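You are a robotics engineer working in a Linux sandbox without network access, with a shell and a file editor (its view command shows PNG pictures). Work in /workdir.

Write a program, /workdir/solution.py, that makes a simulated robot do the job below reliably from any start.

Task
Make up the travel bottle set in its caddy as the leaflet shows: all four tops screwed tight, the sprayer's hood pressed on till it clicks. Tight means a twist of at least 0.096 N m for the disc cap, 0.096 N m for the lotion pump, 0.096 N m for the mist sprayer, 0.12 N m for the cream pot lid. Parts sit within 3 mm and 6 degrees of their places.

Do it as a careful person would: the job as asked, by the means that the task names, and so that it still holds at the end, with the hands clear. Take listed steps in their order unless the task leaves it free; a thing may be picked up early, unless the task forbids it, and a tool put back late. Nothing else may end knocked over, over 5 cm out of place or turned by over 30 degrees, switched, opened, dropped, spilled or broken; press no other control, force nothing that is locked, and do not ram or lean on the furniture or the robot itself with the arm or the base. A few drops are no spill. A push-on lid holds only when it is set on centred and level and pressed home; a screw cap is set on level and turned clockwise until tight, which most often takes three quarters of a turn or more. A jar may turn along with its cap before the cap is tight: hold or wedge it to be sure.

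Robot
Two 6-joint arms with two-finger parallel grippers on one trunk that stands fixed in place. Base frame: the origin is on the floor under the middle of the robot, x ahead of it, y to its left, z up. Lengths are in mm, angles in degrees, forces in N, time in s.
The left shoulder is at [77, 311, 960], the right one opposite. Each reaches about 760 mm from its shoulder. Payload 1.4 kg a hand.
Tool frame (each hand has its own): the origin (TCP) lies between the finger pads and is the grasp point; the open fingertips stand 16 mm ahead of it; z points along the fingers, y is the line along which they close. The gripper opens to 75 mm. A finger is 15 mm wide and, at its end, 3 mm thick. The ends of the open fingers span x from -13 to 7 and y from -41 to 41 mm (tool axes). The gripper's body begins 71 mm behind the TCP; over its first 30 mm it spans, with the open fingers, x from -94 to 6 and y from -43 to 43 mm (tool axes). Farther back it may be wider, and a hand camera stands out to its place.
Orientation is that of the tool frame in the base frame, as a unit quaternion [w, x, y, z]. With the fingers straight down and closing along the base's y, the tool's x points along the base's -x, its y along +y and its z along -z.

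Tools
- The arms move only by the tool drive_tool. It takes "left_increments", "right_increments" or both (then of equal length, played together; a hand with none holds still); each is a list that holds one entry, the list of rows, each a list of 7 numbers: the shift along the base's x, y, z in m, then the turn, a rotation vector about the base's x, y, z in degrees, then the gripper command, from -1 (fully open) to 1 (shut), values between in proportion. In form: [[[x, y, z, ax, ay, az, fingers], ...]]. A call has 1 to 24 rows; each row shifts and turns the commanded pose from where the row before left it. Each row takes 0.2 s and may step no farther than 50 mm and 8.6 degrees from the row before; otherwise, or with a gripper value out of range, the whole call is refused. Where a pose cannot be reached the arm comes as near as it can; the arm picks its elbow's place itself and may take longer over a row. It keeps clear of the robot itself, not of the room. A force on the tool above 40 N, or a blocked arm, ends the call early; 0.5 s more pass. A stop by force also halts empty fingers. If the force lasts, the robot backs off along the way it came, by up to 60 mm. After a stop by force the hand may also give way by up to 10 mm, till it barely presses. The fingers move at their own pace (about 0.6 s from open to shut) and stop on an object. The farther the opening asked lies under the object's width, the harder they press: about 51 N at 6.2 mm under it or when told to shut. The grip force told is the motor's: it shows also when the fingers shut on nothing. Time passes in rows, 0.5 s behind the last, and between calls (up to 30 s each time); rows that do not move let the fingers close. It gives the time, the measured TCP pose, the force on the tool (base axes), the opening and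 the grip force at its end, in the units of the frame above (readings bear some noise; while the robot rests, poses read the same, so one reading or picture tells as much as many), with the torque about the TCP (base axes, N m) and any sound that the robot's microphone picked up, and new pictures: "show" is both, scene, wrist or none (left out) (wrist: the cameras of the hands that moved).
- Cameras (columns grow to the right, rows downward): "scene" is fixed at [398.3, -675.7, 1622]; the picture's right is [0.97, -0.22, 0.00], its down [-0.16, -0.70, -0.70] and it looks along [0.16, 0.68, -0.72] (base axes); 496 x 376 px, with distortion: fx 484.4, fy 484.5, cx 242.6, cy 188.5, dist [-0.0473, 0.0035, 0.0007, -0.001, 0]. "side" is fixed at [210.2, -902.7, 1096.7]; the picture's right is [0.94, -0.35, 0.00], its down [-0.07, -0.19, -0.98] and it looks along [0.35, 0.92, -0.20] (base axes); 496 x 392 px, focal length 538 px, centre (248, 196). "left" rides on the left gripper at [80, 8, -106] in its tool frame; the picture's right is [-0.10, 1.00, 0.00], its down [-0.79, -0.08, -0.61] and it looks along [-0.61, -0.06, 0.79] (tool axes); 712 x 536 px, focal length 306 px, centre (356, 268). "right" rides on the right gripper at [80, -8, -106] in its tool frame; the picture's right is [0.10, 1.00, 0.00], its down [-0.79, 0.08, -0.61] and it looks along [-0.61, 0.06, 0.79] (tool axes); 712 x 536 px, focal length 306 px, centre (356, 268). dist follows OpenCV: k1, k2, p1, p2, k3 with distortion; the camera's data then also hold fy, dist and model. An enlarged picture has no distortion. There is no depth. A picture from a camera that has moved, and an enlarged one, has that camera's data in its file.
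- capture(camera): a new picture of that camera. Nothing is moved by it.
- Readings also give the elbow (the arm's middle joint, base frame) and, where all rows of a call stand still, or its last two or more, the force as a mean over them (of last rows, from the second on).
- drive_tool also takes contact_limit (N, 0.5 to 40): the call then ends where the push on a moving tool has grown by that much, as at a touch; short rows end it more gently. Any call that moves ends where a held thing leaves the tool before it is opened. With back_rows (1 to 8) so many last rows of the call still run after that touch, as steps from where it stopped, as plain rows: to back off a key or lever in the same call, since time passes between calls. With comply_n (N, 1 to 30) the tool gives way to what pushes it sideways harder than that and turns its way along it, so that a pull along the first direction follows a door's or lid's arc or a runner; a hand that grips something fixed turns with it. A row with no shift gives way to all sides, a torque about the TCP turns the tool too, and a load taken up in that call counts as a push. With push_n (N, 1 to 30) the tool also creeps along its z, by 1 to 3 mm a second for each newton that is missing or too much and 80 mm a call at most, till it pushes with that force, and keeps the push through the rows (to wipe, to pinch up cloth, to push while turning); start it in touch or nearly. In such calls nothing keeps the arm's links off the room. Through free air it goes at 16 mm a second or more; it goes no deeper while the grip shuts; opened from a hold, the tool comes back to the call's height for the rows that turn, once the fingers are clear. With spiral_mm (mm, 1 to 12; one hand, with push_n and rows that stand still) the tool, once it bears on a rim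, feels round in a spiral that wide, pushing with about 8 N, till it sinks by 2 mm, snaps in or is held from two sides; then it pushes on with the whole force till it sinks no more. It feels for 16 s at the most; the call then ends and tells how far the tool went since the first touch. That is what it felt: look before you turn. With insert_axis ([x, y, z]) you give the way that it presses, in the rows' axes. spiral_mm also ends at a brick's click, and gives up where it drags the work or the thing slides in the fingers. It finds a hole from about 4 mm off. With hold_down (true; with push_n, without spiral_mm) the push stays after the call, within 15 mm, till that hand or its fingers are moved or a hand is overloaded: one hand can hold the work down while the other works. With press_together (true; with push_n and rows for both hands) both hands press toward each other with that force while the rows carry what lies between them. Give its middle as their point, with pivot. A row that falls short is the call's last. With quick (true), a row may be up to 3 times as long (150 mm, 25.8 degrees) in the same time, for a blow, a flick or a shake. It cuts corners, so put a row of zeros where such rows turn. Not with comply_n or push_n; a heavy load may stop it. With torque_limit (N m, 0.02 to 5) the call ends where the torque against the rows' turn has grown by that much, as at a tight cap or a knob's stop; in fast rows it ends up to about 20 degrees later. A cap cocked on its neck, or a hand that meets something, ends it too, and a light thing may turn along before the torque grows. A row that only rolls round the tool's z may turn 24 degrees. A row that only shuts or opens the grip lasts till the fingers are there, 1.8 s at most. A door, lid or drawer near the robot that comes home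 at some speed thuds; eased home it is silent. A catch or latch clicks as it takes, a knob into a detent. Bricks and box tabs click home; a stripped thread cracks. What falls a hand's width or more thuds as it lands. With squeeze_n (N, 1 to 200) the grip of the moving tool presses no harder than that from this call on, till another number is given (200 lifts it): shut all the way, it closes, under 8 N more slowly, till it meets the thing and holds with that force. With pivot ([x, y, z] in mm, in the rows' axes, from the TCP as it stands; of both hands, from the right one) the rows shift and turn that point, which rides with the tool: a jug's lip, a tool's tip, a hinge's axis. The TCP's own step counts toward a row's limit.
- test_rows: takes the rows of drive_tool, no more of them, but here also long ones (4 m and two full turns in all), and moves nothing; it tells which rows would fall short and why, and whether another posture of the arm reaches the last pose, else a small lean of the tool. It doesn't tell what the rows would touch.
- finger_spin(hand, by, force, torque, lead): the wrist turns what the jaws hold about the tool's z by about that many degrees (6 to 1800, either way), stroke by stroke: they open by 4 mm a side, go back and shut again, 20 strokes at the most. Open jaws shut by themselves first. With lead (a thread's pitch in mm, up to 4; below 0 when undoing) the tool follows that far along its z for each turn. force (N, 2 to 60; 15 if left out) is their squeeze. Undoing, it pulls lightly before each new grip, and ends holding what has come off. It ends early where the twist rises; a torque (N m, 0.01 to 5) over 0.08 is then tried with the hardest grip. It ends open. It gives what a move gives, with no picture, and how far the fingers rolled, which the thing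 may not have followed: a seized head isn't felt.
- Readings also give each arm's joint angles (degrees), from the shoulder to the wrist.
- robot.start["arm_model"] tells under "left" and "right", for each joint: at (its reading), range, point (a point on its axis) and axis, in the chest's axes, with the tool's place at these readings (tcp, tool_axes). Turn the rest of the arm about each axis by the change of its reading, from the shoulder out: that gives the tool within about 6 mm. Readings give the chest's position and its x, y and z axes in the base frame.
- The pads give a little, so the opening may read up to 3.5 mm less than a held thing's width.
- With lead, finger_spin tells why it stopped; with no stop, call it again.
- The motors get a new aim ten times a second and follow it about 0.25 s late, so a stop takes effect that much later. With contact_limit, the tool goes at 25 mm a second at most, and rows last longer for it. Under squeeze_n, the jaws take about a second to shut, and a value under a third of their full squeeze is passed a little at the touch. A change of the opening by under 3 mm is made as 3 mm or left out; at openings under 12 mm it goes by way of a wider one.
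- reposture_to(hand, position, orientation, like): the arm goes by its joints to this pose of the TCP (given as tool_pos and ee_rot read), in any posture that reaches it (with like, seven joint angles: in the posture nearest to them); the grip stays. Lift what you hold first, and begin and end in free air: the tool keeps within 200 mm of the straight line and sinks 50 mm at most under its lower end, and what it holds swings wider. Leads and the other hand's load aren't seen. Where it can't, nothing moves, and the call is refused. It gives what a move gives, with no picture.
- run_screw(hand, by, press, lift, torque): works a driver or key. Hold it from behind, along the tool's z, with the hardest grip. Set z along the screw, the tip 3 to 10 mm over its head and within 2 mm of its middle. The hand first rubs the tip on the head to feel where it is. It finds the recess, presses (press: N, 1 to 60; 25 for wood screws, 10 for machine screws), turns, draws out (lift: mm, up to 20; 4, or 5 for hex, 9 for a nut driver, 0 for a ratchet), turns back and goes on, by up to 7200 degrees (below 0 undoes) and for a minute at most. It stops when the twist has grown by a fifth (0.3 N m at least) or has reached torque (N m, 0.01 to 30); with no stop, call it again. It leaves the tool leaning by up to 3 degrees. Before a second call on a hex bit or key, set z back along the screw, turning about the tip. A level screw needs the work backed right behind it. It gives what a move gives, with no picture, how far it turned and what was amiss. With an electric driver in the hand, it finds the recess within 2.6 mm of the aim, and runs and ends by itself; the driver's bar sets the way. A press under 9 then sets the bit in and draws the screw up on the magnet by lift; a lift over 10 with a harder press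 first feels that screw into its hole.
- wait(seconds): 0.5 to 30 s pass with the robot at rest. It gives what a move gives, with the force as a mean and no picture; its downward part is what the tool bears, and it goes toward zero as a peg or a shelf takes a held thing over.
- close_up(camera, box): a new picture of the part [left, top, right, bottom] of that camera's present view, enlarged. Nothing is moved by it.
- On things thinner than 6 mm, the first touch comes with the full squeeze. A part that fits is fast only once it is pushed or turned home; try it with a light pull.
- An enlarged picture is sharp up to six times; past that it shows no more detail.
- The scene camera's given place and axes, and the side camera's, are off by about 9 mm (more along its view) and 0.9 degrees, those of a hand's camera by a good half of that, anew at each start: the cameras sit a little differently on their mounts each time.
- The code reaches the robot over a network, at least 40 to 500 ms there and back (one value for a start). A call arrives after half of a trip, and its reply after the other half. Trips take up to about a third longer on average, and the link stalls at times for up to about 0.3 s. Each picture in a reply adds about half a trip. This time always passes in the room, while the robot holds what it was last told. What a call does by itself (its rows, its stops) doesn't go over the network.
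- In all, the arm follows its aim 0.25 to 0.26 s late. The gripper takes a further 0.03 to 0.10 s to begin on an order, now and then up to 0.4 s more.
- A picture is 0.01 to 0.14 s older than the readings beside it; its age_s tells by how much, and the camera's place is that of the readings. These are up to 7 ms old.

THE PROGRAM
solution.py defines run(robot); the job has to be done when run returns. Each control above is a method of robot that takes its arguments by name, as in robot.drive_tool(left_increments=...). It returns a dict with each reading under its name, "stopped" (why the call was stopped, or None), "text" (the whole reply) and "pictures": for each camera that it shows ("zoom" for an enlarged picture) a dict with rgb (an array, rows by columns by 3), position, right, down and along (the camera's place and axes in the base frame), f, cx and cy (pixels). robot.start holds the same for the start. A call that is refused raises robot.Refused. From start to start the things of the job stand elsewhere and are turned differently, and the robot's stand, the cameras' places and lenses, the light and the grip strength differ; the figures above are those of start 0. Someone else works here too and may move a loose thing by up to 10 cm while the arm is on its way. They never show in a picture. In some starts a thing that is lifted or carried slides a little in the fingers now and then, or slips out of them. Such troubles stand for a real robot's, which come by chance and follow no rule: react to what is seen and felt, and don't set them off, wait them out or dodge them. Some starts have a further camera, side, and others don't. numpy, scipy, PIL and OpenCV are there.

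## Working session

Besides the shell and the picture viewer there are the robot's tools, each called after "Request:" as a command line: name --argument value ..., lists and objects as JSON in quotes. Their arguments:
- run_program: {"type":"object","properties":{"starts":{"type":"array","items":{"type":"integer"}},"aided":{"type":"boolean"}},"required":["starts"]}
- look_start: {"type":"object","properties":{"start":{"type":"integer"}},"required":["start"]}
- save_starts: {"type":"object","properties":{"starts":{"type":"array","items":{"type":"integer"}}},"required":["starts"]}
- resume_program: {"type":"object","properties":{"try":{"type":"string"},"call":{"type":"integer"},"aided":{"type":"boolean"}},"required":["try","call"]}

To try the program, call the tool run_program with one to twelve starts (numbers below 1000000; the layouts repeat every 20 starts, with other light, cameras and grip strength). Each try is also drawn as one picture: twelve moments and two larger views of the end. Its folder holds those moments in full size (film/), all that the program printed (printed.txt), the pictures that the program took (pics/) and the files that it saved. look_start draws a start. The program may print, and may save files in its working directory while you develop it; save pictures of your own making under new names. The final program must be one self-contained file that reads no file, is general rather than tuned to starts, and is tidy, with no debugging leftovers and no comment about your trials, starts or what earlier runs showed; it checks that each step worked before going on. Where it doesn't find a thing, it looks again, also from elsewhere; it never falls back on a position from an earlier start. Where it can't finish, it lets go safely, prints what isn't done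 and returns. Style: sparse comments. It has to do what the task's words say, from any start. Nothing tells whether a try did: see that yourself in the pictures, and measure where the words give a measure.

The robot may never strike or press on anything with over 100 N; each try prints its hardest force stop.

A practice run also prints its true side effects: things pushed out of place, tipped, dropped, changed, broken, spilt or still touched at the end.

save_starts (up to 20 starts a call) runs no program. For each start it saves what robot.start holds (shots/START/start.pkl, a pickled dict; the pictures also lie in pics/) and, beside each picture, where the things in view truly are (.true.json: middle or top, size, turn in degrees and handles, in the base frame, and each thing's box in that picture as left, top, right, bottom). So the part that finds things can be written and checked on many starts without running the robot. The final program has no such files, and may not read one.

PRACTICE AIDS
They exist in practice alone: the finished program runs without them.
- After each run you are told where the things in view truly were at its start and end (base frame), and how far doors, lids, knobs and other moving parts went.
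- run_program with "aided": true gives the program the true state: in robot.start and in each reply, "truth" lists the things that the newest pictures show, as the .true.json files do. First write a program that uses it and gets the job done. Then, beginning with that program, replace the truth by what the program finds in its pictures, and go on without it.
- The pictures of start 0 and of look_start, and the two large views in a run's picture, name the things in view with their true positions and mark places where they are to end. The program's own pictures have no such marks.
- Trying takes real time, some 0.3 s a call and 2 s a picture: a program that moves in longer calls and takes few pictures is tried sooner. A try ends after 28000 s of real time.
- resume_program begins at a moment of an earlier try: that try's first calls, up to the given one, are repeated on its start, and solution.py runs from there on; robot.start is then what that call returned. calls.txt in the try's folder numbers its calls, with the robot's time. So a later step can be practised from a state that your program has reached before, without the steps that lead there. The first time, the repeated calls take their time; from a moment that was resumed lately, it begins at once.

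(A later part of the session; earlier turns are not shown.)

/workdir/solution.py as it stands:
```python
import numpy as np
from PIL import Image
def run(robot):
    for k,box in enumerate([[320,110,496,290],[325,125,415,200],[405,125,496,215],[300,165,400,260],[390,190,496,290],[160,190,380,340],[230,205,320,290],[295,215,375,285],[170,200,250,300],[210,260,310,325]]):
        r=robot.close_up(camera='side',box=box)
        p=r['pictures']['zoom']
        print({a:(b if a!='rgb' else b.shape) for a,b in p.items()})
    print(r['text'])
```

```bash
cd /workdir; ls -R runs/002_start0 | head -60; cat runs/002_start0/calls.txt; cat shots/1/pics/000_side.true.json
```

```text
runs/002_start0:
calls.txt
film
film.png
pics
printed.txt
solution.py

runs/002_start0/film:
00_0s.png
01_0s.png
02_0s.png
03_0s.png
04_0s.png
05_0s.png
06_4s.png
07_4s.png
08_4s.png
09_4s.png
10_4s.png
11_4s.png

runs/002_start0/pics:
000_left.json
000_left.png
000_right.json
000_right.png
000_scene.json
000_scene.png
000_side.json
000_side.png
001_zoom.json
001_zoom.png
002_zoom.json
002_zoom.png
003_zoom.json
003_zoom.png
004_zoom.json
004_zoom.png
005_zoom.json
005_zoom.png
006_zoom.json
006_zoom.png
007_zoom.json
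007_zoom.png
008_zoom.json
008_zoom.png
009_zoom.json
009_zoom.png
010_zoom.json
010_zoom.png
1 0.2 s close_up
2 0.6 s close_up
3 1.0 s close_up
4 1.4 s close_up
5 1.9 s close_up
6 2.3 s close_up
7 2.7 s close_up
8 3.2 s close_up
9 3.6 s close_up
10 4.0 s close_up
{"time_s": 0.0, "things": [{"name": "green refill bottle", "centre": [500.0, 235.0, 792.0], "size": [34.0, 34.0, 89.0], "yaw": -90.0, "tilt": 0, "foot_top_z": [748.0, 837.0], "box": [201, 261, 225, 313]}, {"name": "orange refill bottle", "centre": [500.0, 160.0, 792.0], "size": [34.0, 34.0, 89.0], "yaw": -90.0, "tilt": 0, "foot_top_z": [748.0, 837.0], "box": [221, 251, 243, 299]}, {"name": "blue refill bottle", "centre": [500.0, 85.0, 792.0], "size": [34.0, 34.0, 89.0], "yaw": -90.0, "tilt": 0, "foot_top_z": [748.0, 837.0], "box": [238, 242, 259, 287]}, {"name": "pink cream pot", "centre": [500.0, 5.0, 773.0], "size": [42.0, 42.0, 51.0], "yaw": -90.0, "tilt": 0, "foot_top_z": [748.0, 799.0], "box": [258, 249, 276, 277]}, {"name": "disc cap", "centre": [490.0, -75.0, 760.0], "size": [26.0, 26.0, 24.0], "yaw": -90.0, "tilt": 0, "foot_top_z": [748.0, 772.0], "box": [275, 253, 287, 266]}, {"name": "lotion pump", "centre": [656.0, -110.0, 803.0], "size": [26.0, 33.0, 98.0], "yaw": -90.0, "tilt": 0, "foot_top_z": [754.0, 851.0], "box": [218, 211, 231, 227]}, {"name": "mist sprayer", "centre": [660.0, -185.0, 802.0], "size": [26.0, 26.0, 97.0], "yaw": -90.0, "tilt": 0, "foot_top_z": [754.0, 851.0], "box": [231, 206, 241, 221]}, {"name": "sprayer hood", "centre": [555.0, -185.0, 761.0], "size": [26.0, 26.0, 26.0], "yaw": 180.0, "tilt": 0, "foot_top_z": [748.0, 773.0], "box": [268, 239, 278, 251]}, {"name": "cream pot lid", "centre": [480.0, -160.0, 756.0], "size": [42.0, 42.0, 16.0], "yaw": -90.0, "tilt": 0, "foot_top_z":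 [748.0, 764.0], "box": [289, 247, 306, 258]}, {"name": "grey work board", "centre": [575.0, 25.0, 777.0], "size": [520.0, 300.0, 74.0], "yaw": -90.0, "tilt": 0, "foot_top_z": [740.0, 814.0], "box": [98, 218, 328, 331]}, {"name": "bottle caddy", "centre": [655.0, 110.0, 765.0], "size": [270.0, 80.0, 34.0], "yaw": -90.0, "tilt": 0, "foot_top_z": [748.0, 782.0], "box": [123, 250, 221, 301]}]}
```

```bash
cd /workdir; mkdir -p tools; cat > tools/mont.py <<'E'
import sys
from PIL import Image, ImageDraw
def mont(files,out,cols=3,scale=1.0):
    ims=[Image.open(f).convert('RGB') for f in files]
    if scale!=1: ims=[i.resize((int(i.width*scale),int(i.height*scale)),Image.LANCZOS) for i in ims]
    w=max(i.width for i in ims);h=max(i.height for i in ims)
    rows=(len(ims)+cols-1)//cols
    W=Image.new('RGB',(w*min(cols,len(ims)),h*rows))
    for k,im in enumerate(ims):
        ImageDraw.Draw(im).text((3,3),files[k].split('/')[-1],fill=(255,255,0))
        W.paste(im,((k%cols)*w,(k//cols)*h))
    W.save(out)
if __name__=='__main__':
    mont(sys.argv[4:],sys.argv[1],int(sys.argv[2]),float(sys.argv[3]))
E
P=runs/002_start0/pics; python3 tools/mont.py /tmp/a.png 2 1.5 $P/00{2,3,4,5}_zoom.png; python3 tools/mont.py /tmp/b.png 2 1.5 $P/00{7,8,9}_zoom.png $P/010_zoom.png
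```

```text
(no output)
```

View /tmp/a.png

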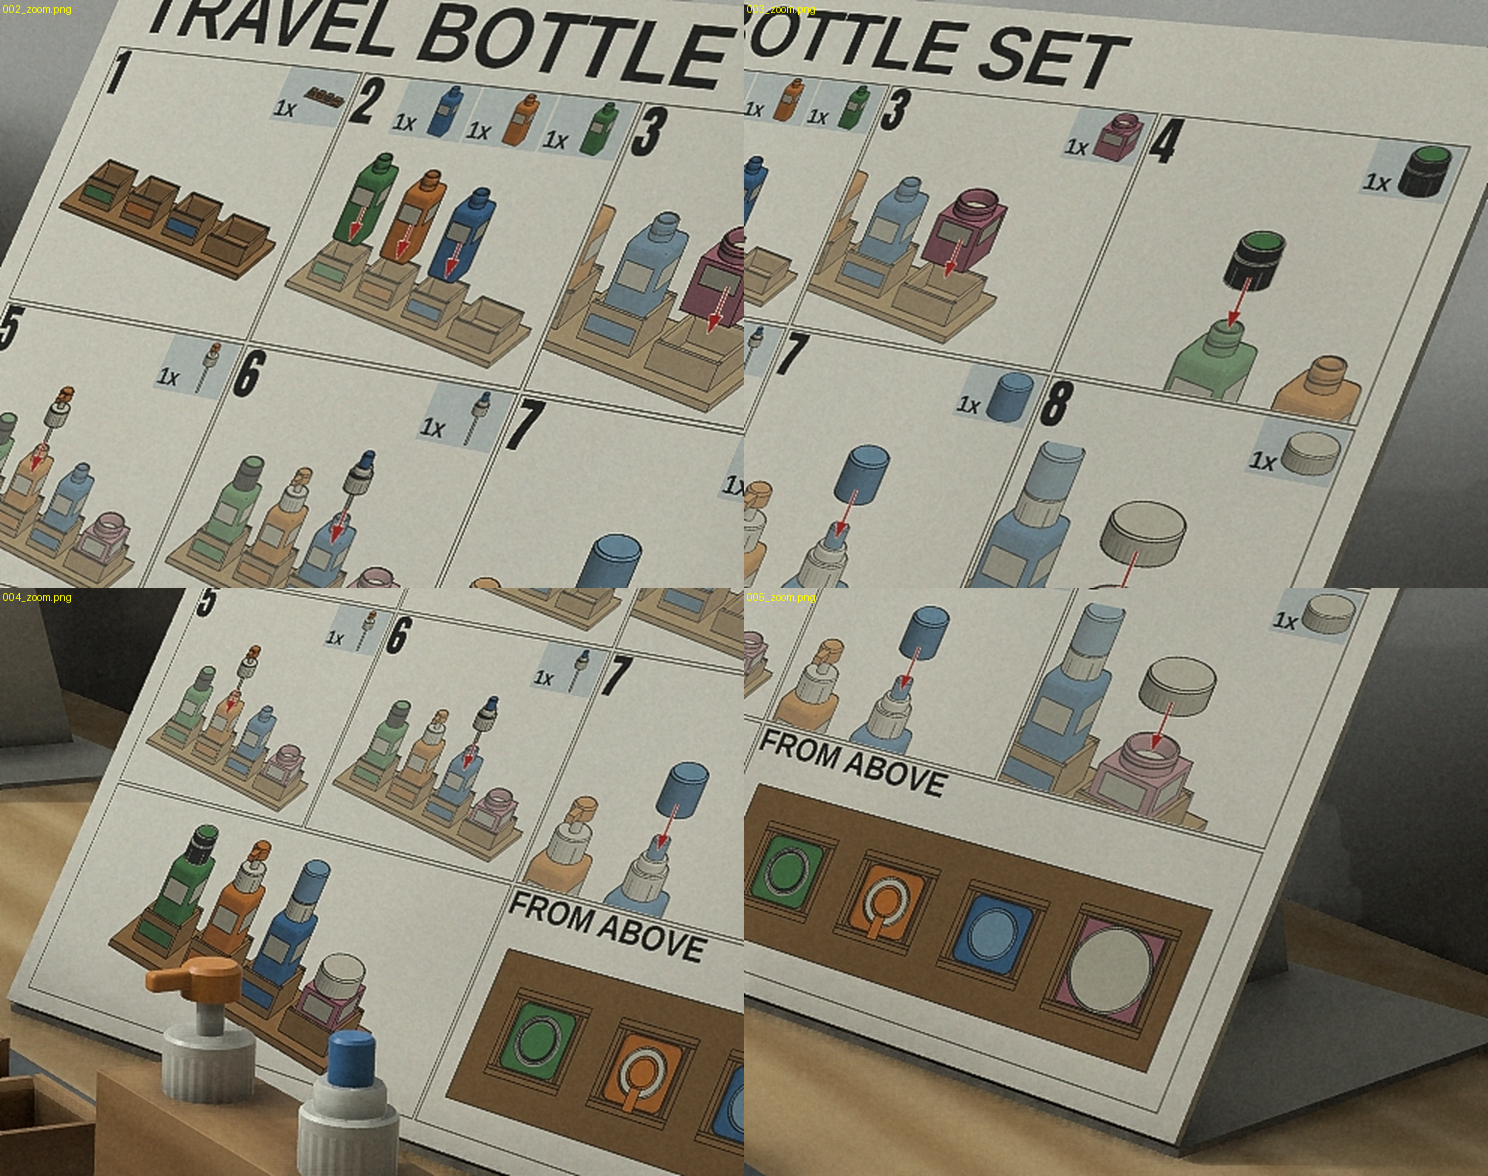

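View /tmp/b.png

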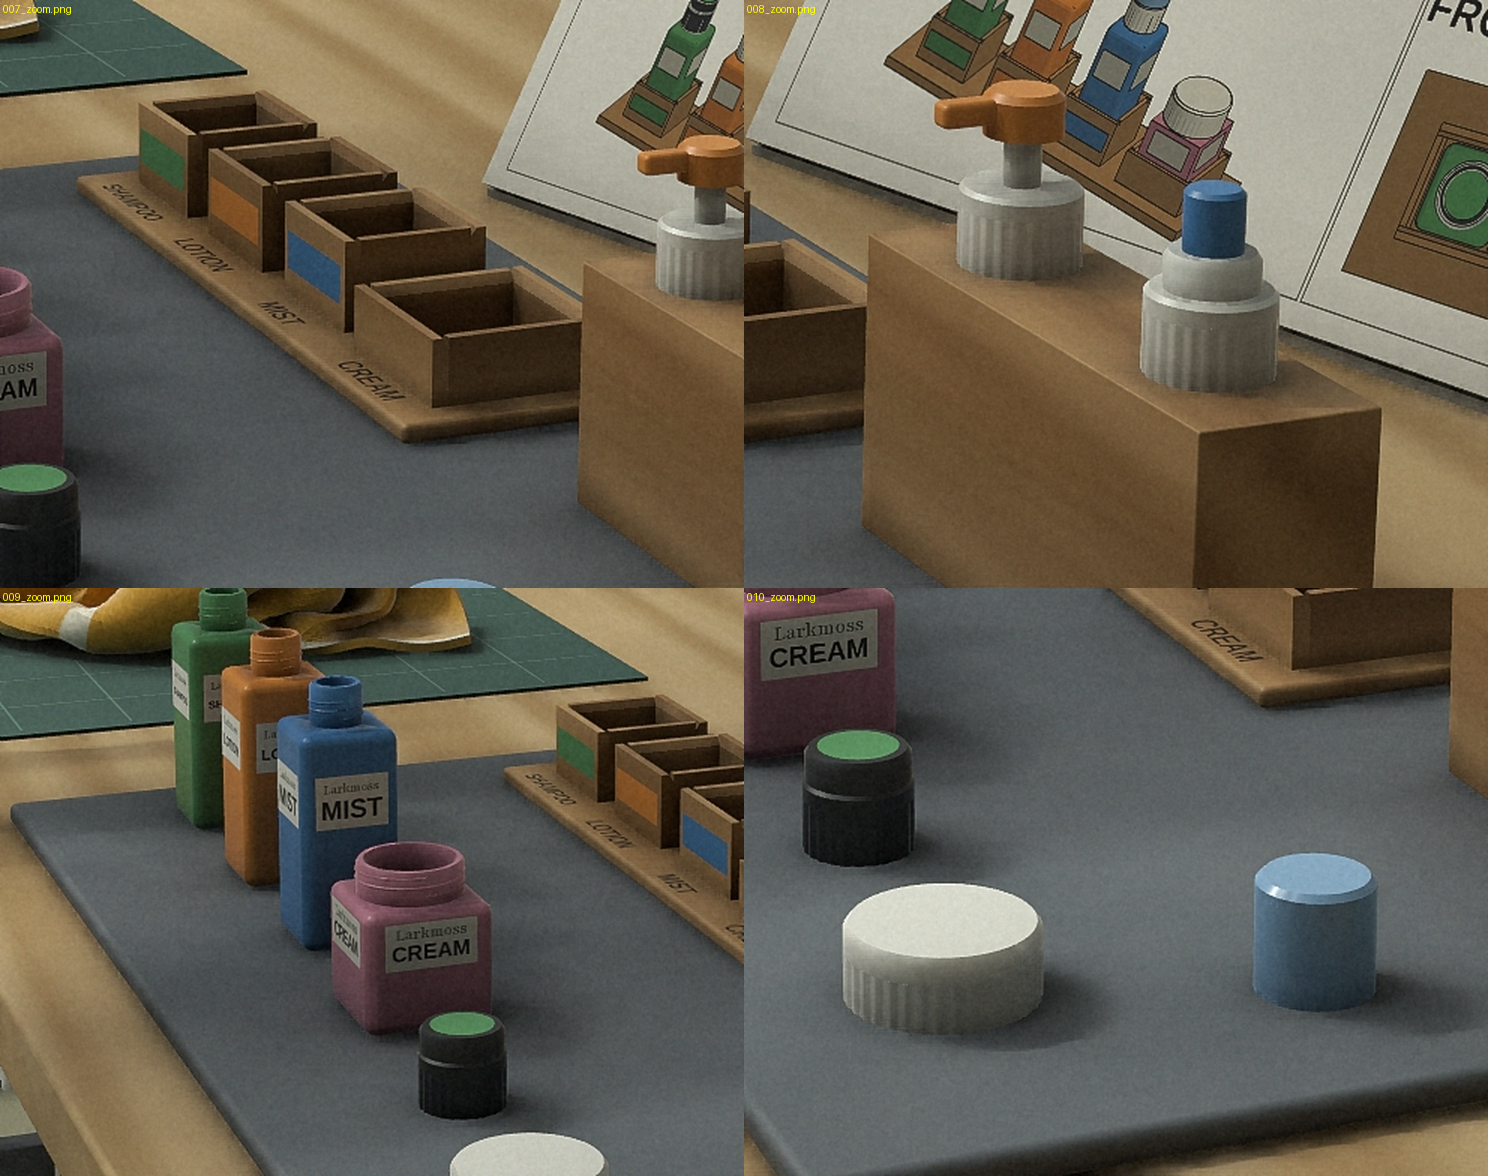

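```bash
cd /workdir; cat > tools/kin.py <<'E'
import numpy as np, pickle
from scipy.spatial.transform import Rotation as Ro
from scipy.optimize import least_squares
S=pickle.load(open('/workdir/shots/0/start.pkl','rb'))
def fk(h,q,allp=False):
    m=S['arm_model'][h]; R=np.eye(3); t=np.zeros(3); pts=[]
    for i in range(7):
        a=np.array(m['axis'][i]); p=np.array(m['point'][i])
        pts.append(R@p+t+[0,0,960])
        if i==2: continue
        Ri=Ro.from_rotvec(a/np.linalg.norm(a)*np.radians(q[i]-m['at'][i])).as_matrix()
        t=R@(p-Ri@p)+t; R=R@Ri
    o=(R@np.array(m['tcp'])+t+[0,0,960], R@np.array(m['tool_axes']).T)
    return o+(pts,) if allp else o
def tool(az,tilt,roll=0):
    R0=np.diag([-1.,1,-1])
    return Ro.from_euler('z',az,degrees=True).as_matrix()@Ro.from_euler('y',-tilt,degrees=True).as_matrix()@R0@Ro.from_euler('z',roll,degrees=True).as_matrix()
I=[0,1,3,4,5,6]
def ik(h,p,R,q0=None):
    m=S['arm_model'][h]; rg=np.array(m['range'])[I]
    def full(x): return np.insert(x,2,0)
    def f(x):
        pp,RR=fk(h,full(x)); return np.r_[pp-p, 200*Ro.from_matrix(RR@R.T).as_rotvec()]
    x0=np.array([0,50,60,30,90,0.]) if q0 is None else np.array(q0)[I]
    r=least_squares(f,x0,bounds=(rg[:,0],rg[:,1]))
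    return full(r.x), np.linalg.norm(r.fun)
if __name__=='__main__':
    np.set_printoptions(precision=0,suppress=True)
    for nm,h,p in [('green0','left',(500,235,810)),('blue0','left',(500,85,810)),('pot0','left',(500,5,780)),('gp','left',(660,205,845)),('bp','left',(660,80,845)),('bp hi','left',(660,80,910)),('bp','right',(660,80,845)),('bp hi','right',(660,80,910)),('cp','left',(660,15,795)),('cp','right',(660,15,795)),('pump','right',(660,-110,825)),('pump hi','right',(660,-110,900)),('pump','left',(660,-110,825)),('op hi','right',(660,143,910))]:
        b=np.array([60,300 if h=='left' else -300]); az0=np.degrees(np.arctan2(p[1]-b[1],p[0]-b[0]))
        print(nm,h,p,'az0 %.0f r %.0f'%(az0,np.hypot(*(np.array(p[:2])-b))))
        for tilt in [0,15,30,40,45,50,55,60,75,90]:
            ok=[d for d in range(-90,91,10) if ik(h,np.array(p),tool(az0+d,tilt))[1]<0.5]
            if ok: print('   ',tilt,ok[0],ok[-1],len(ok), ik(h,np.array(p),tool(az0,tilt))[0])
E
time python3 tools/kin.py
```

```text
green0 left (500, 235, 810) az0 -8 r 445
    0 -90 90 19 [ 8. 57.  0. 59. 64. 90.  0.]
    15 -90 90 19 [ 8. 42.  0. 87. 37. 90.  0.]
    30 -90 90 19 [  8.  31.   0. 108.  11.  90.   0.]
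    40 -90 90 19 [  8.  27.   0. 120.  -7.  90.   0.]
    45 -90 90 19 [  8.  26.   0. 125. -16.  90.   0.]
    50 -90 90 19 [  8.  26.   0. 130. -26.  90.   0.]
    55 -90 90 19 [  8.  26.   0. 135. -36.  90.   0.]
    60 -80 80 17 [  8.  28.   0. 139. -47.  90.   0.]
    75 -70 70 15 [  8.  39.   0. 146. -80.  90.  -0.]
    90 -60 60 2 [  8.  42.   0. 145. -88.  90.  -0.]
blue0 left (500, 85, 810) az0 -26 r 490
    0 -90 90 14 [26. 80.  0. 14. 86. 90.  0.]
    15 -90 90 19 [26. 52.  0. 68. 45. 90.  0.]
    30 -90 90 19 [26. 39.  0. 94. 17. 90.  0.]
    40 -90 90 19 [ 26.  35.   0. 107.  -2.  90.   0.]
    45 -90 90 19 [ 26.  33.   0. 113. -11.  90.   0.]
    50 -90 90 19 [ 26.  33.   0. 118. -21.  90.   0.]
    55 -90 90 19 [ 26.  33.   0. 123. -31.  90.   0.]
    60 -80 80 17 [ 26.  34.   0. 127. -41.  90.   0.]
    75 -80 80 17 [ 26.  42.   0. 135. -72.  90.  -0.]
    90 -60 60 4 [ 26.  49.   0. 135. -88.  90.  -0.]
pot0 left (500, 5, 780) az0 -34 r 530
    0 -90 90 2 [34. 83.  0. 14. 77. 90.  0.]
    15 -90 90 19 [34. 66.  0. 47. 51. 90.  0.]
    30 -80 80 17 [34. 51.  0. 81. 19. 90.  0.]
    40 -80 80 17 [34. 45.  0. 96. -1. 90.  0.]
    45 -80 80 17 [ 34.  44.   0. 102. -11.  90.   0.]
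    50 -80 80 17 [ 34.  43.   0. 107. -21.  90.   0.]
    55 -80 80 17 [ 34.  43.   0. 112. -30.  90.   0.]
    60 -80 80 17 [ 34.  44.   0. 116. -40.  90.  -0.]
    75 -70 70 15 [ 34.  52.   0. 123. -70.  90.  -0.]
    90 -60 60 6 [ 34.  60.   0. 122. -88.  90.  -0.]
gp left (660, 205, 845) az0 -9 r 607
    40 -40 40 9 [ 9. 56.  0. 59. 25. 90.  0.]
    45 -50 50 11 [ 9. 52.  0. 69. 14. 90.  0.]
    50 -50 50 11 [ 9. 49.  0. 78.  3. 90. -0.]
    55 -60 60 13 [ 9. 47.  0. 85. -7. 90. -0.]
    60 -60 60 13 [  9.  46.   0.  91. -17.  90.  -0.]
    75 -60 60 13 [  9.  48.   0. 103. -46.  90.  -0.]
    90 -70 70 15 [  9.  56.   0. 107. -73.  90.  -0.]
bp left (660, 80, 845) az0 -20 r 639
    40 -20 20 5 [20. 69.  0. 35. 37. 90.  0.]
    45 -30 30 7 [20. 61.  0. 52. 22. 90. -0.]
    50 -40 40 9 [20. 57.  0. 63. 10. 90. -0.]
    55 -50 50 11 [20. 54.  0. 72. -1. 90. -0.]
    60 -50 50 11 [ 20.  53.   0.  79. -11.  90.  -0.]
    75 -60 60 13 [ 20.  53.   0.  93. -41.  90.  -0.]
    90 -70 70 15 [ 20.  60.   0.  97. -67.  90.  -0.]
bp hi left (660, 80, 910) az0 -20 r 639
    45 -20 20 5 [20. 60.  0. 39. 36. 90. -0.]
    50 -30 30 7 [20. 53.  0. 55. 22. 90. -0.]
    55 -40 40 9 [20. 49.  0. 66. 10. 90. -0.]
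    60 -50 50 11 [20. 47.  0. 74. -1. 90. -0.]
    75 -60 60 13 [ 20.  44.   0.  91. -31.  90.  -0.]
    90 -70 70 15 [ 20.  49.   0.  99. -59.  90.  -0.]
bp right (660, 80, 845) az0 32 r 710
    60 -20 20 5 [32. 74.  0. 37.  9. 90.  0.]
    75 -40 40 9 [ 32.  67.   0.  63. -25.  90.   0.]
    90 -40 40 9 [ 32.  72.   0.  70. -52.  90.   0.]
bp hi right (660, 80, 910) az0 32 r 710
    60 0 0 1 [32. 75.  0. 19. 26. 90.  0.]
    75 -30 30 7 [ 32.  60.   0.  61. -16.  90.   0.]
    90 -40 40 9 [ 32.  62.   0.  72. -45.  90.   0.]
cp left (660, 15, 795) az0 -25 r 664
    45 -20 20 5 [25. 75.  0. 36. 24. 90. -0.]
    50 -30 30 7 [25. 69.  0. 51. 10. 90. -0.]
    55 -40 40 9 [25. 66.  0. 61. -2. 90. -0.]
    60 -40 40 9 [ 25.  64.   0.  69. -13.  90.  -0.]
    75 -50 50 11 [ 25.  65.   0.  82. -42.  90.  -0.]
    90 -50 50 11 [ 25.  72.   0.  84. -67.  90.  -0.]
cp right (660, 15, 795) az0 28 r 678
    50 -20 20 5 [28. 74.  0. 40. 15. 90.  0.]
    55 -30 30 7 [28. 70.  0. 53.  2. 90.  0.]
    60 -40 40 9 [28. 67.  0. 62. -9. 90.  0.]
    75 -50 50 11 [ 28.  67.   0.  76. -39.  90.   0.]
    90 -50 50 11 [ 28.  74.   0.  79. -63.  90.   0.]
pump right (660, -110, 825) az0 18 r 629
    40 -30 30 7 [18. 65.  0. 47. 28. 90.  0.]
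    45 -40 40 9 [18. 60.  0. 60. 16. 90.  0.]
    50 -50 50 11 [18. 56.  0. 69.  4. 90.  0.]
    55 -50 50 11 [18. 54.  0. 77. -6. 90.  0.]
    60 -50 50 11 [ 18.  53.   0.  83. -16.  90.   0.]
    75 -60 60 13 [ 18.  55.   0.  96. -45.  90.   0.]
    90 -70 70 15 [ 18.  62.   0.  99. -71.  90.   0.]
pump hi right (660, -110, 900) az0 18 r 629
    40 -10 10 3 [18. 65.  0. 29. 46. 90.  0.]
    45 -30 30 7 [18. 56.  0. 50. 30. 90.  0.]
    50 -40 40 9 [18. 51.  0. 62. 17. 90.  0.]
    55 -40 40 9 [18. 47.  0. 71.  6. 90.  0.]
    60 -50 50 11 [18. 45.  0. 79. -4. 90.  0.]
    75 -60 60 13 [ 18.  44.   0.  95. -34.  90.   0.]
    90 -70 70 15 [ 18.  49.   0. 102. -62.  90.   0.]
pump left (660, -110, 825) az0 -34 r 727
    75 -30 30 7 [ 34.  75.   0.  53. -22.  90.  -0.]
    90 -30 30 7 [ 34.  79.   0.  60. -48.  90.  -0.]
op hi right (660, 143, 910) az0 36 r 746
    75 -10 10 3 [36. 74.  0. 34. -3. 90.  0.]
    90 -30 30 7 [ 36.  71.   0.  53. -35.  90.   0.]
real	0m50.939s
user	0m50.969s
sys	0m0.056s
```

View /workdir/runs/002_start0/film.png

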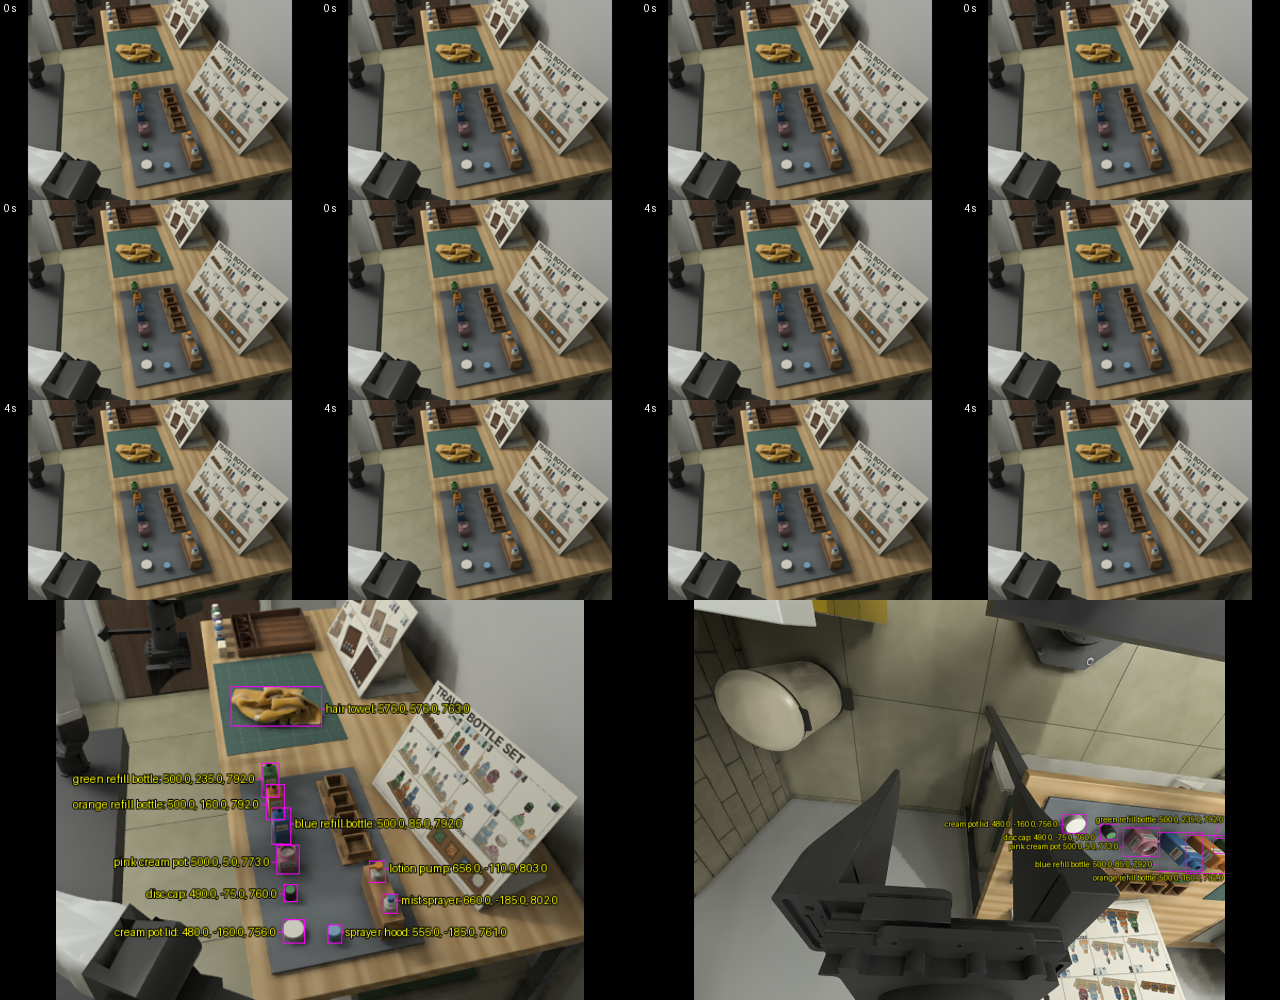

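```bash
cd /workdir; cat > tools/base0.py <<'E'
import numpy as np, pickle, os, time
from scipy.spatial.transform import Rotation as Ro
np.set_printoptions(precision=2,suppress=True,linewidth=200)
def tool(az,tilt,roll=0):
    return Ro.from_euler('z',az,degrees=True).as_matrix()@Ro.from_euler('y',-tilt,degrees=True).as_matrix()@np.diag([-1.,1,-1])@Ro.from_euler('z',roll,degrees=True).as_matrix()
def rv(R): return np.degrees(Ro.from_matrix(R).as_rotvec())
class B:
    def __init__(s,robot):
        s.r=robot; s.last=robot.start; s.g={'left':-1,'right':-1}; s.log=[]
    def pose(s,h):
        q=s.last[h+'_ee_rot']; return np.array(s.last[h+'_tool_pos']), Ro.from_quat([q[1],q[2],q[3],q[0]]).as_matrix()
    def drive(s,h,rows,**k):
        s.last=s.r.drive_tool(**{h+'_increments':[[list(map(float,x)) for x in rows]]},**k)
        s.log.append(('drive',h,rows,{a:b for a,b in s.last.items() if a!='pictures'}))
        if s.last['stopped']: print('STOP',s.last['stopped'])
        return s.last
    def rel(s,h,d,w=(0,0,0),step=25,astep=5,pad=0,**k):
        d=np.array(d,float); w=np.array(w,float)
        n=int(max(1,np.ceil(np.linalg.norm(d)/step),np.ceil(np.linalg.norm(w)/astep)))
        rows=[list(d/n/1000)+list(w/n)+[s.g[h]]]*n+[[0]*6+[s.g[h]]]*pad
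        for i in range(0,len(rows),24): s.drive(h,rows[i:i+24],**k)
    def go(s,h,p,R,n=1,**k):
        for i in range(n):
            p0,R0=s.pose(h); s.rel(h,np.array(p)-p0,rv(R@R0.T),**k)
            p0,R0=s.pose(h); print(h,'go',p,'err',p0-p,rv(R0@R.T),'F',s.last[h+'_contact_force'],s.last[h+'_ft_torque'],'t',s.last['time'])
    def grip(s,h,g,**k):
        s.g[h]=g; s.drive(h,[[0]*6+[g]]*3,**k); print('grip',s.last[h+'_opening'],s.last[h+'_finger_force'])
    def pic(s,c,box=None):
        r=s.r.capture(camera=c) if box is None else s.r.close_up(camera=c,box=box)
        p=r['pictures'][c if box is None else 'zoom']
        s.log.append(('pic',c,box,{a:b for a,b in p.items() if a!='rgb'},{a:b for a,b in s.last.items() if a!='pictures'}))
        return p
    def save(s): pickle.dump(s.log,open('log.pkl','wb'))
E
cat tools/base0.py > solution.py; cat >> solution.py <<'E'
def run(robot):
    print(os.getcwd(), os.path.exists('/workdir/tools/kin.py'), os.cpu_count())
    b=B(robot)
    print(robot.start.get('truth'))
    for i in range(3):
        b.rel('left',[0,0,0]); print(b.pose('left')[0])
    print(b.last['text'])
    b.go('left',[420,150,950],tool(-10,0),3); b.pic('left')
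    print(b.last.get('truth'))
    b.go('right',[420,-100,950],tool(10,0),3); b.pic('right')
    for d in [[1,0,0],[0,1,0],[0,0,1]]:
        for sg in [1,-1]:
            for i in range(6):
                p0=b.pose('left')[0]; b.rel('left',np.array(d)*sg); print(np.array(d)*sg,b.pose('left')[0]-p0,b.last['left_contact_force'])
    b.go('right',[350,-300,980],tool(0,0),1)
    b.go('left',[560,150,950],tool(-10,20),2); b.pic('left')
    b.go('left',[620,150,930],tool(-15,40),2); b.pic('left'); b.pic('scene'); b.pic('side')
    b.grip('left',0); b.pic('left'); b.grip('left',1); b.pic('left'); b.grip('left',-1)
    b.save()
E
```

```text
(no output)
```

Request:
run_program --starts '[1]' --aided true

```text
start 1: the program ran to its end; ended at 68 s after 61 calls; force stops 0; side effects: none; picture: runs/003_start1/film.png
truly, at the start (base frame, mm): green refill bottle middle [500.0, 235.0, 792.0], turned -90.0 degrees; orange refill bottle middle [500.0, 160.0, 792.0], turned -90.0 degrees; blue refill bottle middle [500.0, 85.0, 792.0], turned -90.0 degrees; pink cream pot middle [500.0, 5.0, 773.0], turned -90.0 degrees; disc cap middle [490.0, -75.0, 760.0], turned -90.0 degrees; lotion pump middle [656.0, -110.0, 803.0], turned -90.0 degrees; mist sprayer middle [660.0, -185.0, 802.0], turned -90.0 degrees; sprayer hood middle [555.0, -185.0, 761.0], turned 180.0 degrees; cream pot lid middle [480.0, -160.0, 756.0], turned -90.0 degrees; grey work board middle [575.0, 25.0, 777.0], turned -90.0 degrees; bottle caddy middle [655.0, 110.0, 765.0], turned -90.0 degrees
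truly, at the end (base frame, mm): green refill bottle middle [500.0, 235.0, 792.0], turned -90.0 degrees; orange refill bottle middle [500.0, 160.0, 792.0], turned -90.0 degrees; blue refill bottle middle [500.0, 85.0, 792.0], turned -90.0 degrees; pink cream pot middle [500.0, 5.0, 773.0], turned -90.0 degrees; disc cap middle [490.0, -75.0, 760.0], turned -90.0 degrees; lotion pump middle [656.0, -110.0, 803.0], turned -90.0 degrees; mist sprayer middle [660.0, -185.0, 802.0], turned -90.0 degrees; sprayer hood middle [555.0, -185.0, 761.0], turned 180.0 degrees; cream pot lid middle [480.0, -160.0, 756.0], turned -90.0 degrees; bottle caddy middle [655.0, 110.0, 765.0], turned -90.0 degrees; grey work board middle [575.0, 25.0, 777.0], turned -90.0 degrees; bottle leaflet middle [895.0, 158.0, 873.0], turned -79.0 degrees
]
right go [420, -100, 950] err [-2.1 -2.9 -0.3] [0.   0.   0.21] F [-5.1, -2.8, -1.4] [0.01, -0.03, 0.04] t 11.4
right go [420, -100, 950] err [1.6 0.3 1.3] [ 0.13 -0.22  0.21] F [-2.3, -1.3, -0.8] [0.06, 0.01, -0.02] t 12.4
right go [420, -100, 950] err [ 0.4  0.7 -0.1] [-0.13  0.22 -0.24] F [-1.6, -1.5, 0.1] [0.02, -0.01, 0.03] t 13.4
[1 0 0] [-0.2  0.4  0.3] [-0.5, 0.2, -1.0]
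[1 0 0] [ 1.  -0.1 -0.1] [-2.0, -0.2, -1.1]
[1 0 0] [1.2 0.4 0.3] [-0.9, 0.2, 0.4]
[1 0 0] [0.7 0.4 0.1] [-1.2, 1.1, -0.8]
[1 0 0] [ 1.   0.2 -0.6] [-1.3, 0.4, -0.4]
[1 0 0] [0.9 0.5 0. ] [-1.6, 0.9, -0.6]
[-1  0  0] [-0.4 -0.3  0. ] [-1.8, 0.1, -0.7]
[-1  0  0] [-0.1  0.4  0.4] [0.4, 0.3, 0.2]
[-1  0  0] [-2.4 -0.2 -2.4] [-3.8, 1.1, -1.0]
[-1  0  0] [-0.8  0.9 -0.9] [1.9, -0.8, 1.2]
[-1  0  0] [-0.2  0.1  0.6] [3.1, -1.1, 1.3]
[-1  0  0] [-2.1 -0.2 -0.2] [1.7, -0.4, 0.3]
[0 1 0] [0.2 0.6 0. ] [1.7, -0.4, 0.9]
[0 1 0] [ 0.1  0.9 -0.2] [0.7, 0.3, 0.5]
[0 1 0] [-0.2  1.   0.3] [2.0, -1.2, -0.1]
[0 1 0] [-0.2  0.6 -0.4] [0.5, -0.9, -0.1]
[0 1 0] [0.3 1.  0.8] [-1.4, -0.2, -0.7]
[0 1 0] [ 0.4  0.3 -0.5] [1.0, -0.4, 1.3]
[ 0 -1  0] [-0.5 -0.2  0.2] [-0.2, -0.1, 0.6]
[ 0 -1  0] [-0.1  0.  -0.1] [-1.9, 0.6, -1.9]
[ 0 -1  0] [ 1.  -1.   0.9] [3.4, -0.6, 0.9]
[ 0 -1  0] [-0.5 -1.   0.2] [1.5, 0.5, -0.1]
[ 0 -1  0] [-0.1 -0.1 -0.2] [-0.5, 0.2, 0.1]
[ 0 -1  0] [0. 0. 0.] [-0.7, 0.7, -0.9]
[0 0 1] [ 0.  -0.4  1.2] [-0.9, 0.2, -1.0]
[0 0 1] [ 0.6 -0.8  2.1] [0.9, 0.2, 0.8]
[0 0 1] [0.3 0.6 1.6] [-2.1, 0.8, -1.1]
[0 0 1] [ 0.1 -0.2  1.7] [-1.5, 1.5, 0.2]
[0 0 1] [ 0.1 -0.1  0. ] [0.3, -0.2, 0.5]
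[0 0 1] [ 0.4 -0.3  1.6] [0.9, 0.1, 1.3]
[ 0  0 -1] [ 0.3  0.6 -0.3] [-0.3, -0.5, -0.5]
[ 0  0 -1] [-0.9  0.  -2. ] [0.7, 0.1, 0.0]
[ 0  0 -1] [ 0.2 -0.2 -0.7] [1.1, 0.2, 0.3]
[ 0  0 -1] [-1.4 -0.1 -2.1] [-1.1, 0.6, -1.2]
[ 0  0 -1] [ 0.6  0.  -1. ] [0.7, 0.4, -0.6]
[ 0  0 -1] [-0.1 -0.1 -1.5] [-1.8, 0.0, 0.3]
right go [350, -300, 980] err [ 2.   0.5 -2.6] [-0.11  0.23 -0.11] F [-0.4, 0.6, -0.7] [0.04, -0.01, 0.05] t 53.4
left go [560, 150, 950] err [10.7 -6.8 10.8] [-1.66 -3.6  -0.26] F [-1.1, 0.2, -0.7] [-0.07, -0.14, 0.01] t 55.6
left go [560, 150, 950] err [ 16.9  -5.9 -19.3] [-0.41 -2.07  0.06] F [-6.3, 1.5, -3.2] [-0.12, -0.44, 0.04] t 56.6
left go [620, 150, 930] err [-29.5  10.3   3. ] [2.74 6.35 0.37] F [5.5, -2.0, 1.4] [0.0, 0.07, 0.01] t 58.7
left go [620, 150, 930] err [ 3.6 -0.5  8.3] [-0.4  -1.42  0.12] F [2.7, 0.1, 1.2] [0.01, -0.02, 0.03] t 60.0
grip 38.0 0.0
grip 0.0 39.9
grip 75.1 0.1
```

```bash
cd /workdir; R=runs/003_start1; ls $R $R/pics; cut -c1-900 $R/printed.txt | head -32; P=$R/pics;  python3 tools/mont.py /tmp/a.png 2 1 $(ls $P/*.png | grep -v 000_ | head -6)
```

```text
runs/003_start1:
calls.txt
film
film.png
log.pkl
pics
printed.txt
solution.py

runs/003_start1/pics:
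000_left.json
000_left.png
000_right.json
000_right.png
000_scene.json
000_scene.png
000_side.json
000_side.png
008_left.json
008_left.png
013_right.json
013_right.png
061_left.json
061_left.png
065_left.json
065_left.png
066_scene.json
066_scene.png
067_side.json
067_side.png
069_left.json
069_left.png
071_left.json
071_left.png
/workdir/runs/003_start1 True 2
[{'name': 'green refill bottle', 'centre': [500.0, 235.0, 792.0], 'size': [34.0, 34.0, 89.0], 'yaw': -90.0, 'tilt': 0, 'foot_top_z': [748.0, 837.0]}, {'name': 'orange refill bottle', 'centre': [500.0, 160.0, 792.0], 'size': [34.0, 34.0, 89.0], 'yaw': -90.0, 'tilt': 0, 'foot_top_z': [748.0, 837.0]}, {'name': 'blue refill bottle', 'centre': [500.0, 85.0, 792.0], 'size': [34.0, 34.0, 89.0], 'yaw': -90.0, 'tilt': 0, 'foot_top_z': [748.0, 837.0]}, {'name': 'pink cream pot', 'centre': [500.0, 5.0, 773.0], 'size': [42.0, 42.0, 51.0], 'yaw': -90.0, 'tilt': 0, 'foot_top_z': [748.0, 799.0]}, {'name': 'disc cap', 'centre': [490.0, -75.0, 760.0], 'size': [26.0, 26.0, 24.0], 'yaw': -90.0, 'tilt': 0, 'foot_top_z': [748.0, 772.0]}, {'name': 'lotion pump', 'centre': [656.0, -110.0, 803.0], 'size': [26.0, 33.0, 98.0], 'yaw': -90.0, 'tilt': 0, 'foot_top_z': [754.0, 851.0]}, {'name': 'mist sprayer', 'centr
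[308.  132.8 968.1]
[308.  132.8 968.1]
[308.  132.8 968.1]
time: 3.0
left_tool_pos: [308.0, 132.8, 968.1]
left_ee_rot: [0.004, 0.001, 1.0, 0.002]
left_contact_force: [0.5, -0.2, 0.3]
left_mean force: [0.09, 0.2, 0.09]
left_ft_torque: [-0.03, -0.02, 0.02]
left_opening: 75.1
left_finger_force: 0.1
left_joint angles: [30.0, 13.8, 0.0, 91.7, 74.2, 90.4, 30.0]
left_elbow: [132.0, 258.1, 1215.9]
right_tool_pos: [263.1, -463.8, 966.2]
right_ee_rot: [0.0, 0.002, 1.0, -0.009]
right_contact_force: [-0.4, 0.4, 0.7]
right_mean force: [0.19, -0.15, -0.2]
right_ft_torque: [0.03, 0.02, -0.01]
right_opening: 75.1
right_finger_force: 0.1
right_joint angles: [-33.1, 4.9, 0.0, 102.6, 72.0, 90.9, -32.9]
right_elbow: [96.0, -323.0, 1223.2]
left joints allow a turn about the tool's z of: [160.0, -90.0]
chest position: [0.1, 0.1, 960.2]
chest axes: [[1.0, 0.0, 0.0], [0.0, 1.0, 0.0], [0.0, 0.0, 1.0]]
left go [420, 150, 950] err [ 0.1 -2.2  0.7] [ 0.2  -0.36  0.13] F [-2.4, 1.3, -1.3] [-0.01, -0.04, 0.01] t 4.8
left go [420, 150, 950] err [ 0.9 -0.8  0.3] [-0.13 -0.22  0.24] F [0.2, 0.2, 1.3] [-0.01, -0.02, 0.0] t 5.8
left go [420, 150, 950] err [-0.1  0.4 -0.2] [ 0.    0.   -0.21] F [1.0, -0.9, -0.2] [0.02, 0.01, 0.01] t 6.9
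[{'name': 'green refill bottle', 'centre': [500.0, 235.0, 792.0], 'size': [34.0, 34.0, 89.0], 'yaw': -90.0, 'tilt': 0, 'foot_top_z': [748.0, 837.0]}, {'name': 'orange refill bottle', 'centre': [500.0, 160.0, 792.0], 'size': [34.0, 34.0, 89.0], 'yaw': -90.0, 'tilt': 0, 'foot_top_z': [748.0, 837.0]}, {'name': 'blue refill bottle', 'centre': [500.0, 85.0, 792.0], 'size': [34.0, 34.0, 89.0], 'yaw': -90.0, 'tilt': 0, 'foot_top_z': [748.0, 837.0]}, {'name': 'pink cream pot', 'centre': [500.0, 5.0, 773.0], 'size': [42.0, 42.0, 51.0], 'yaw': -90.0, 'tilt': 0, 'foot_top_z': [748.0, 799.0]}, {'name': 'disc cap', 'centre': [490.0, -75.0, 760.0], 'size': [26.0, 26.0, 24.0], 'yaw': -90.0, 'tilt': 0, 'foot_top_z': [748.0, 772.0]}, {'name': 'lotion pump', 'centre': [656.0, -110.0, 803.0], 'size': [26.0, 33.0, 98.0], 'yaw': -90.0, 'tilt': 0, 'foot_top_z': [754.0, 851.0]}, {'name': 'mist sprayer', 'centr
right go [420, -100, 950] err [-2.1 -2.9 -0.3] [0.   0.   0.21] F [-5.1, -2.8, -1.4] [0.01, -0.03, 0.04] t 11.4
```

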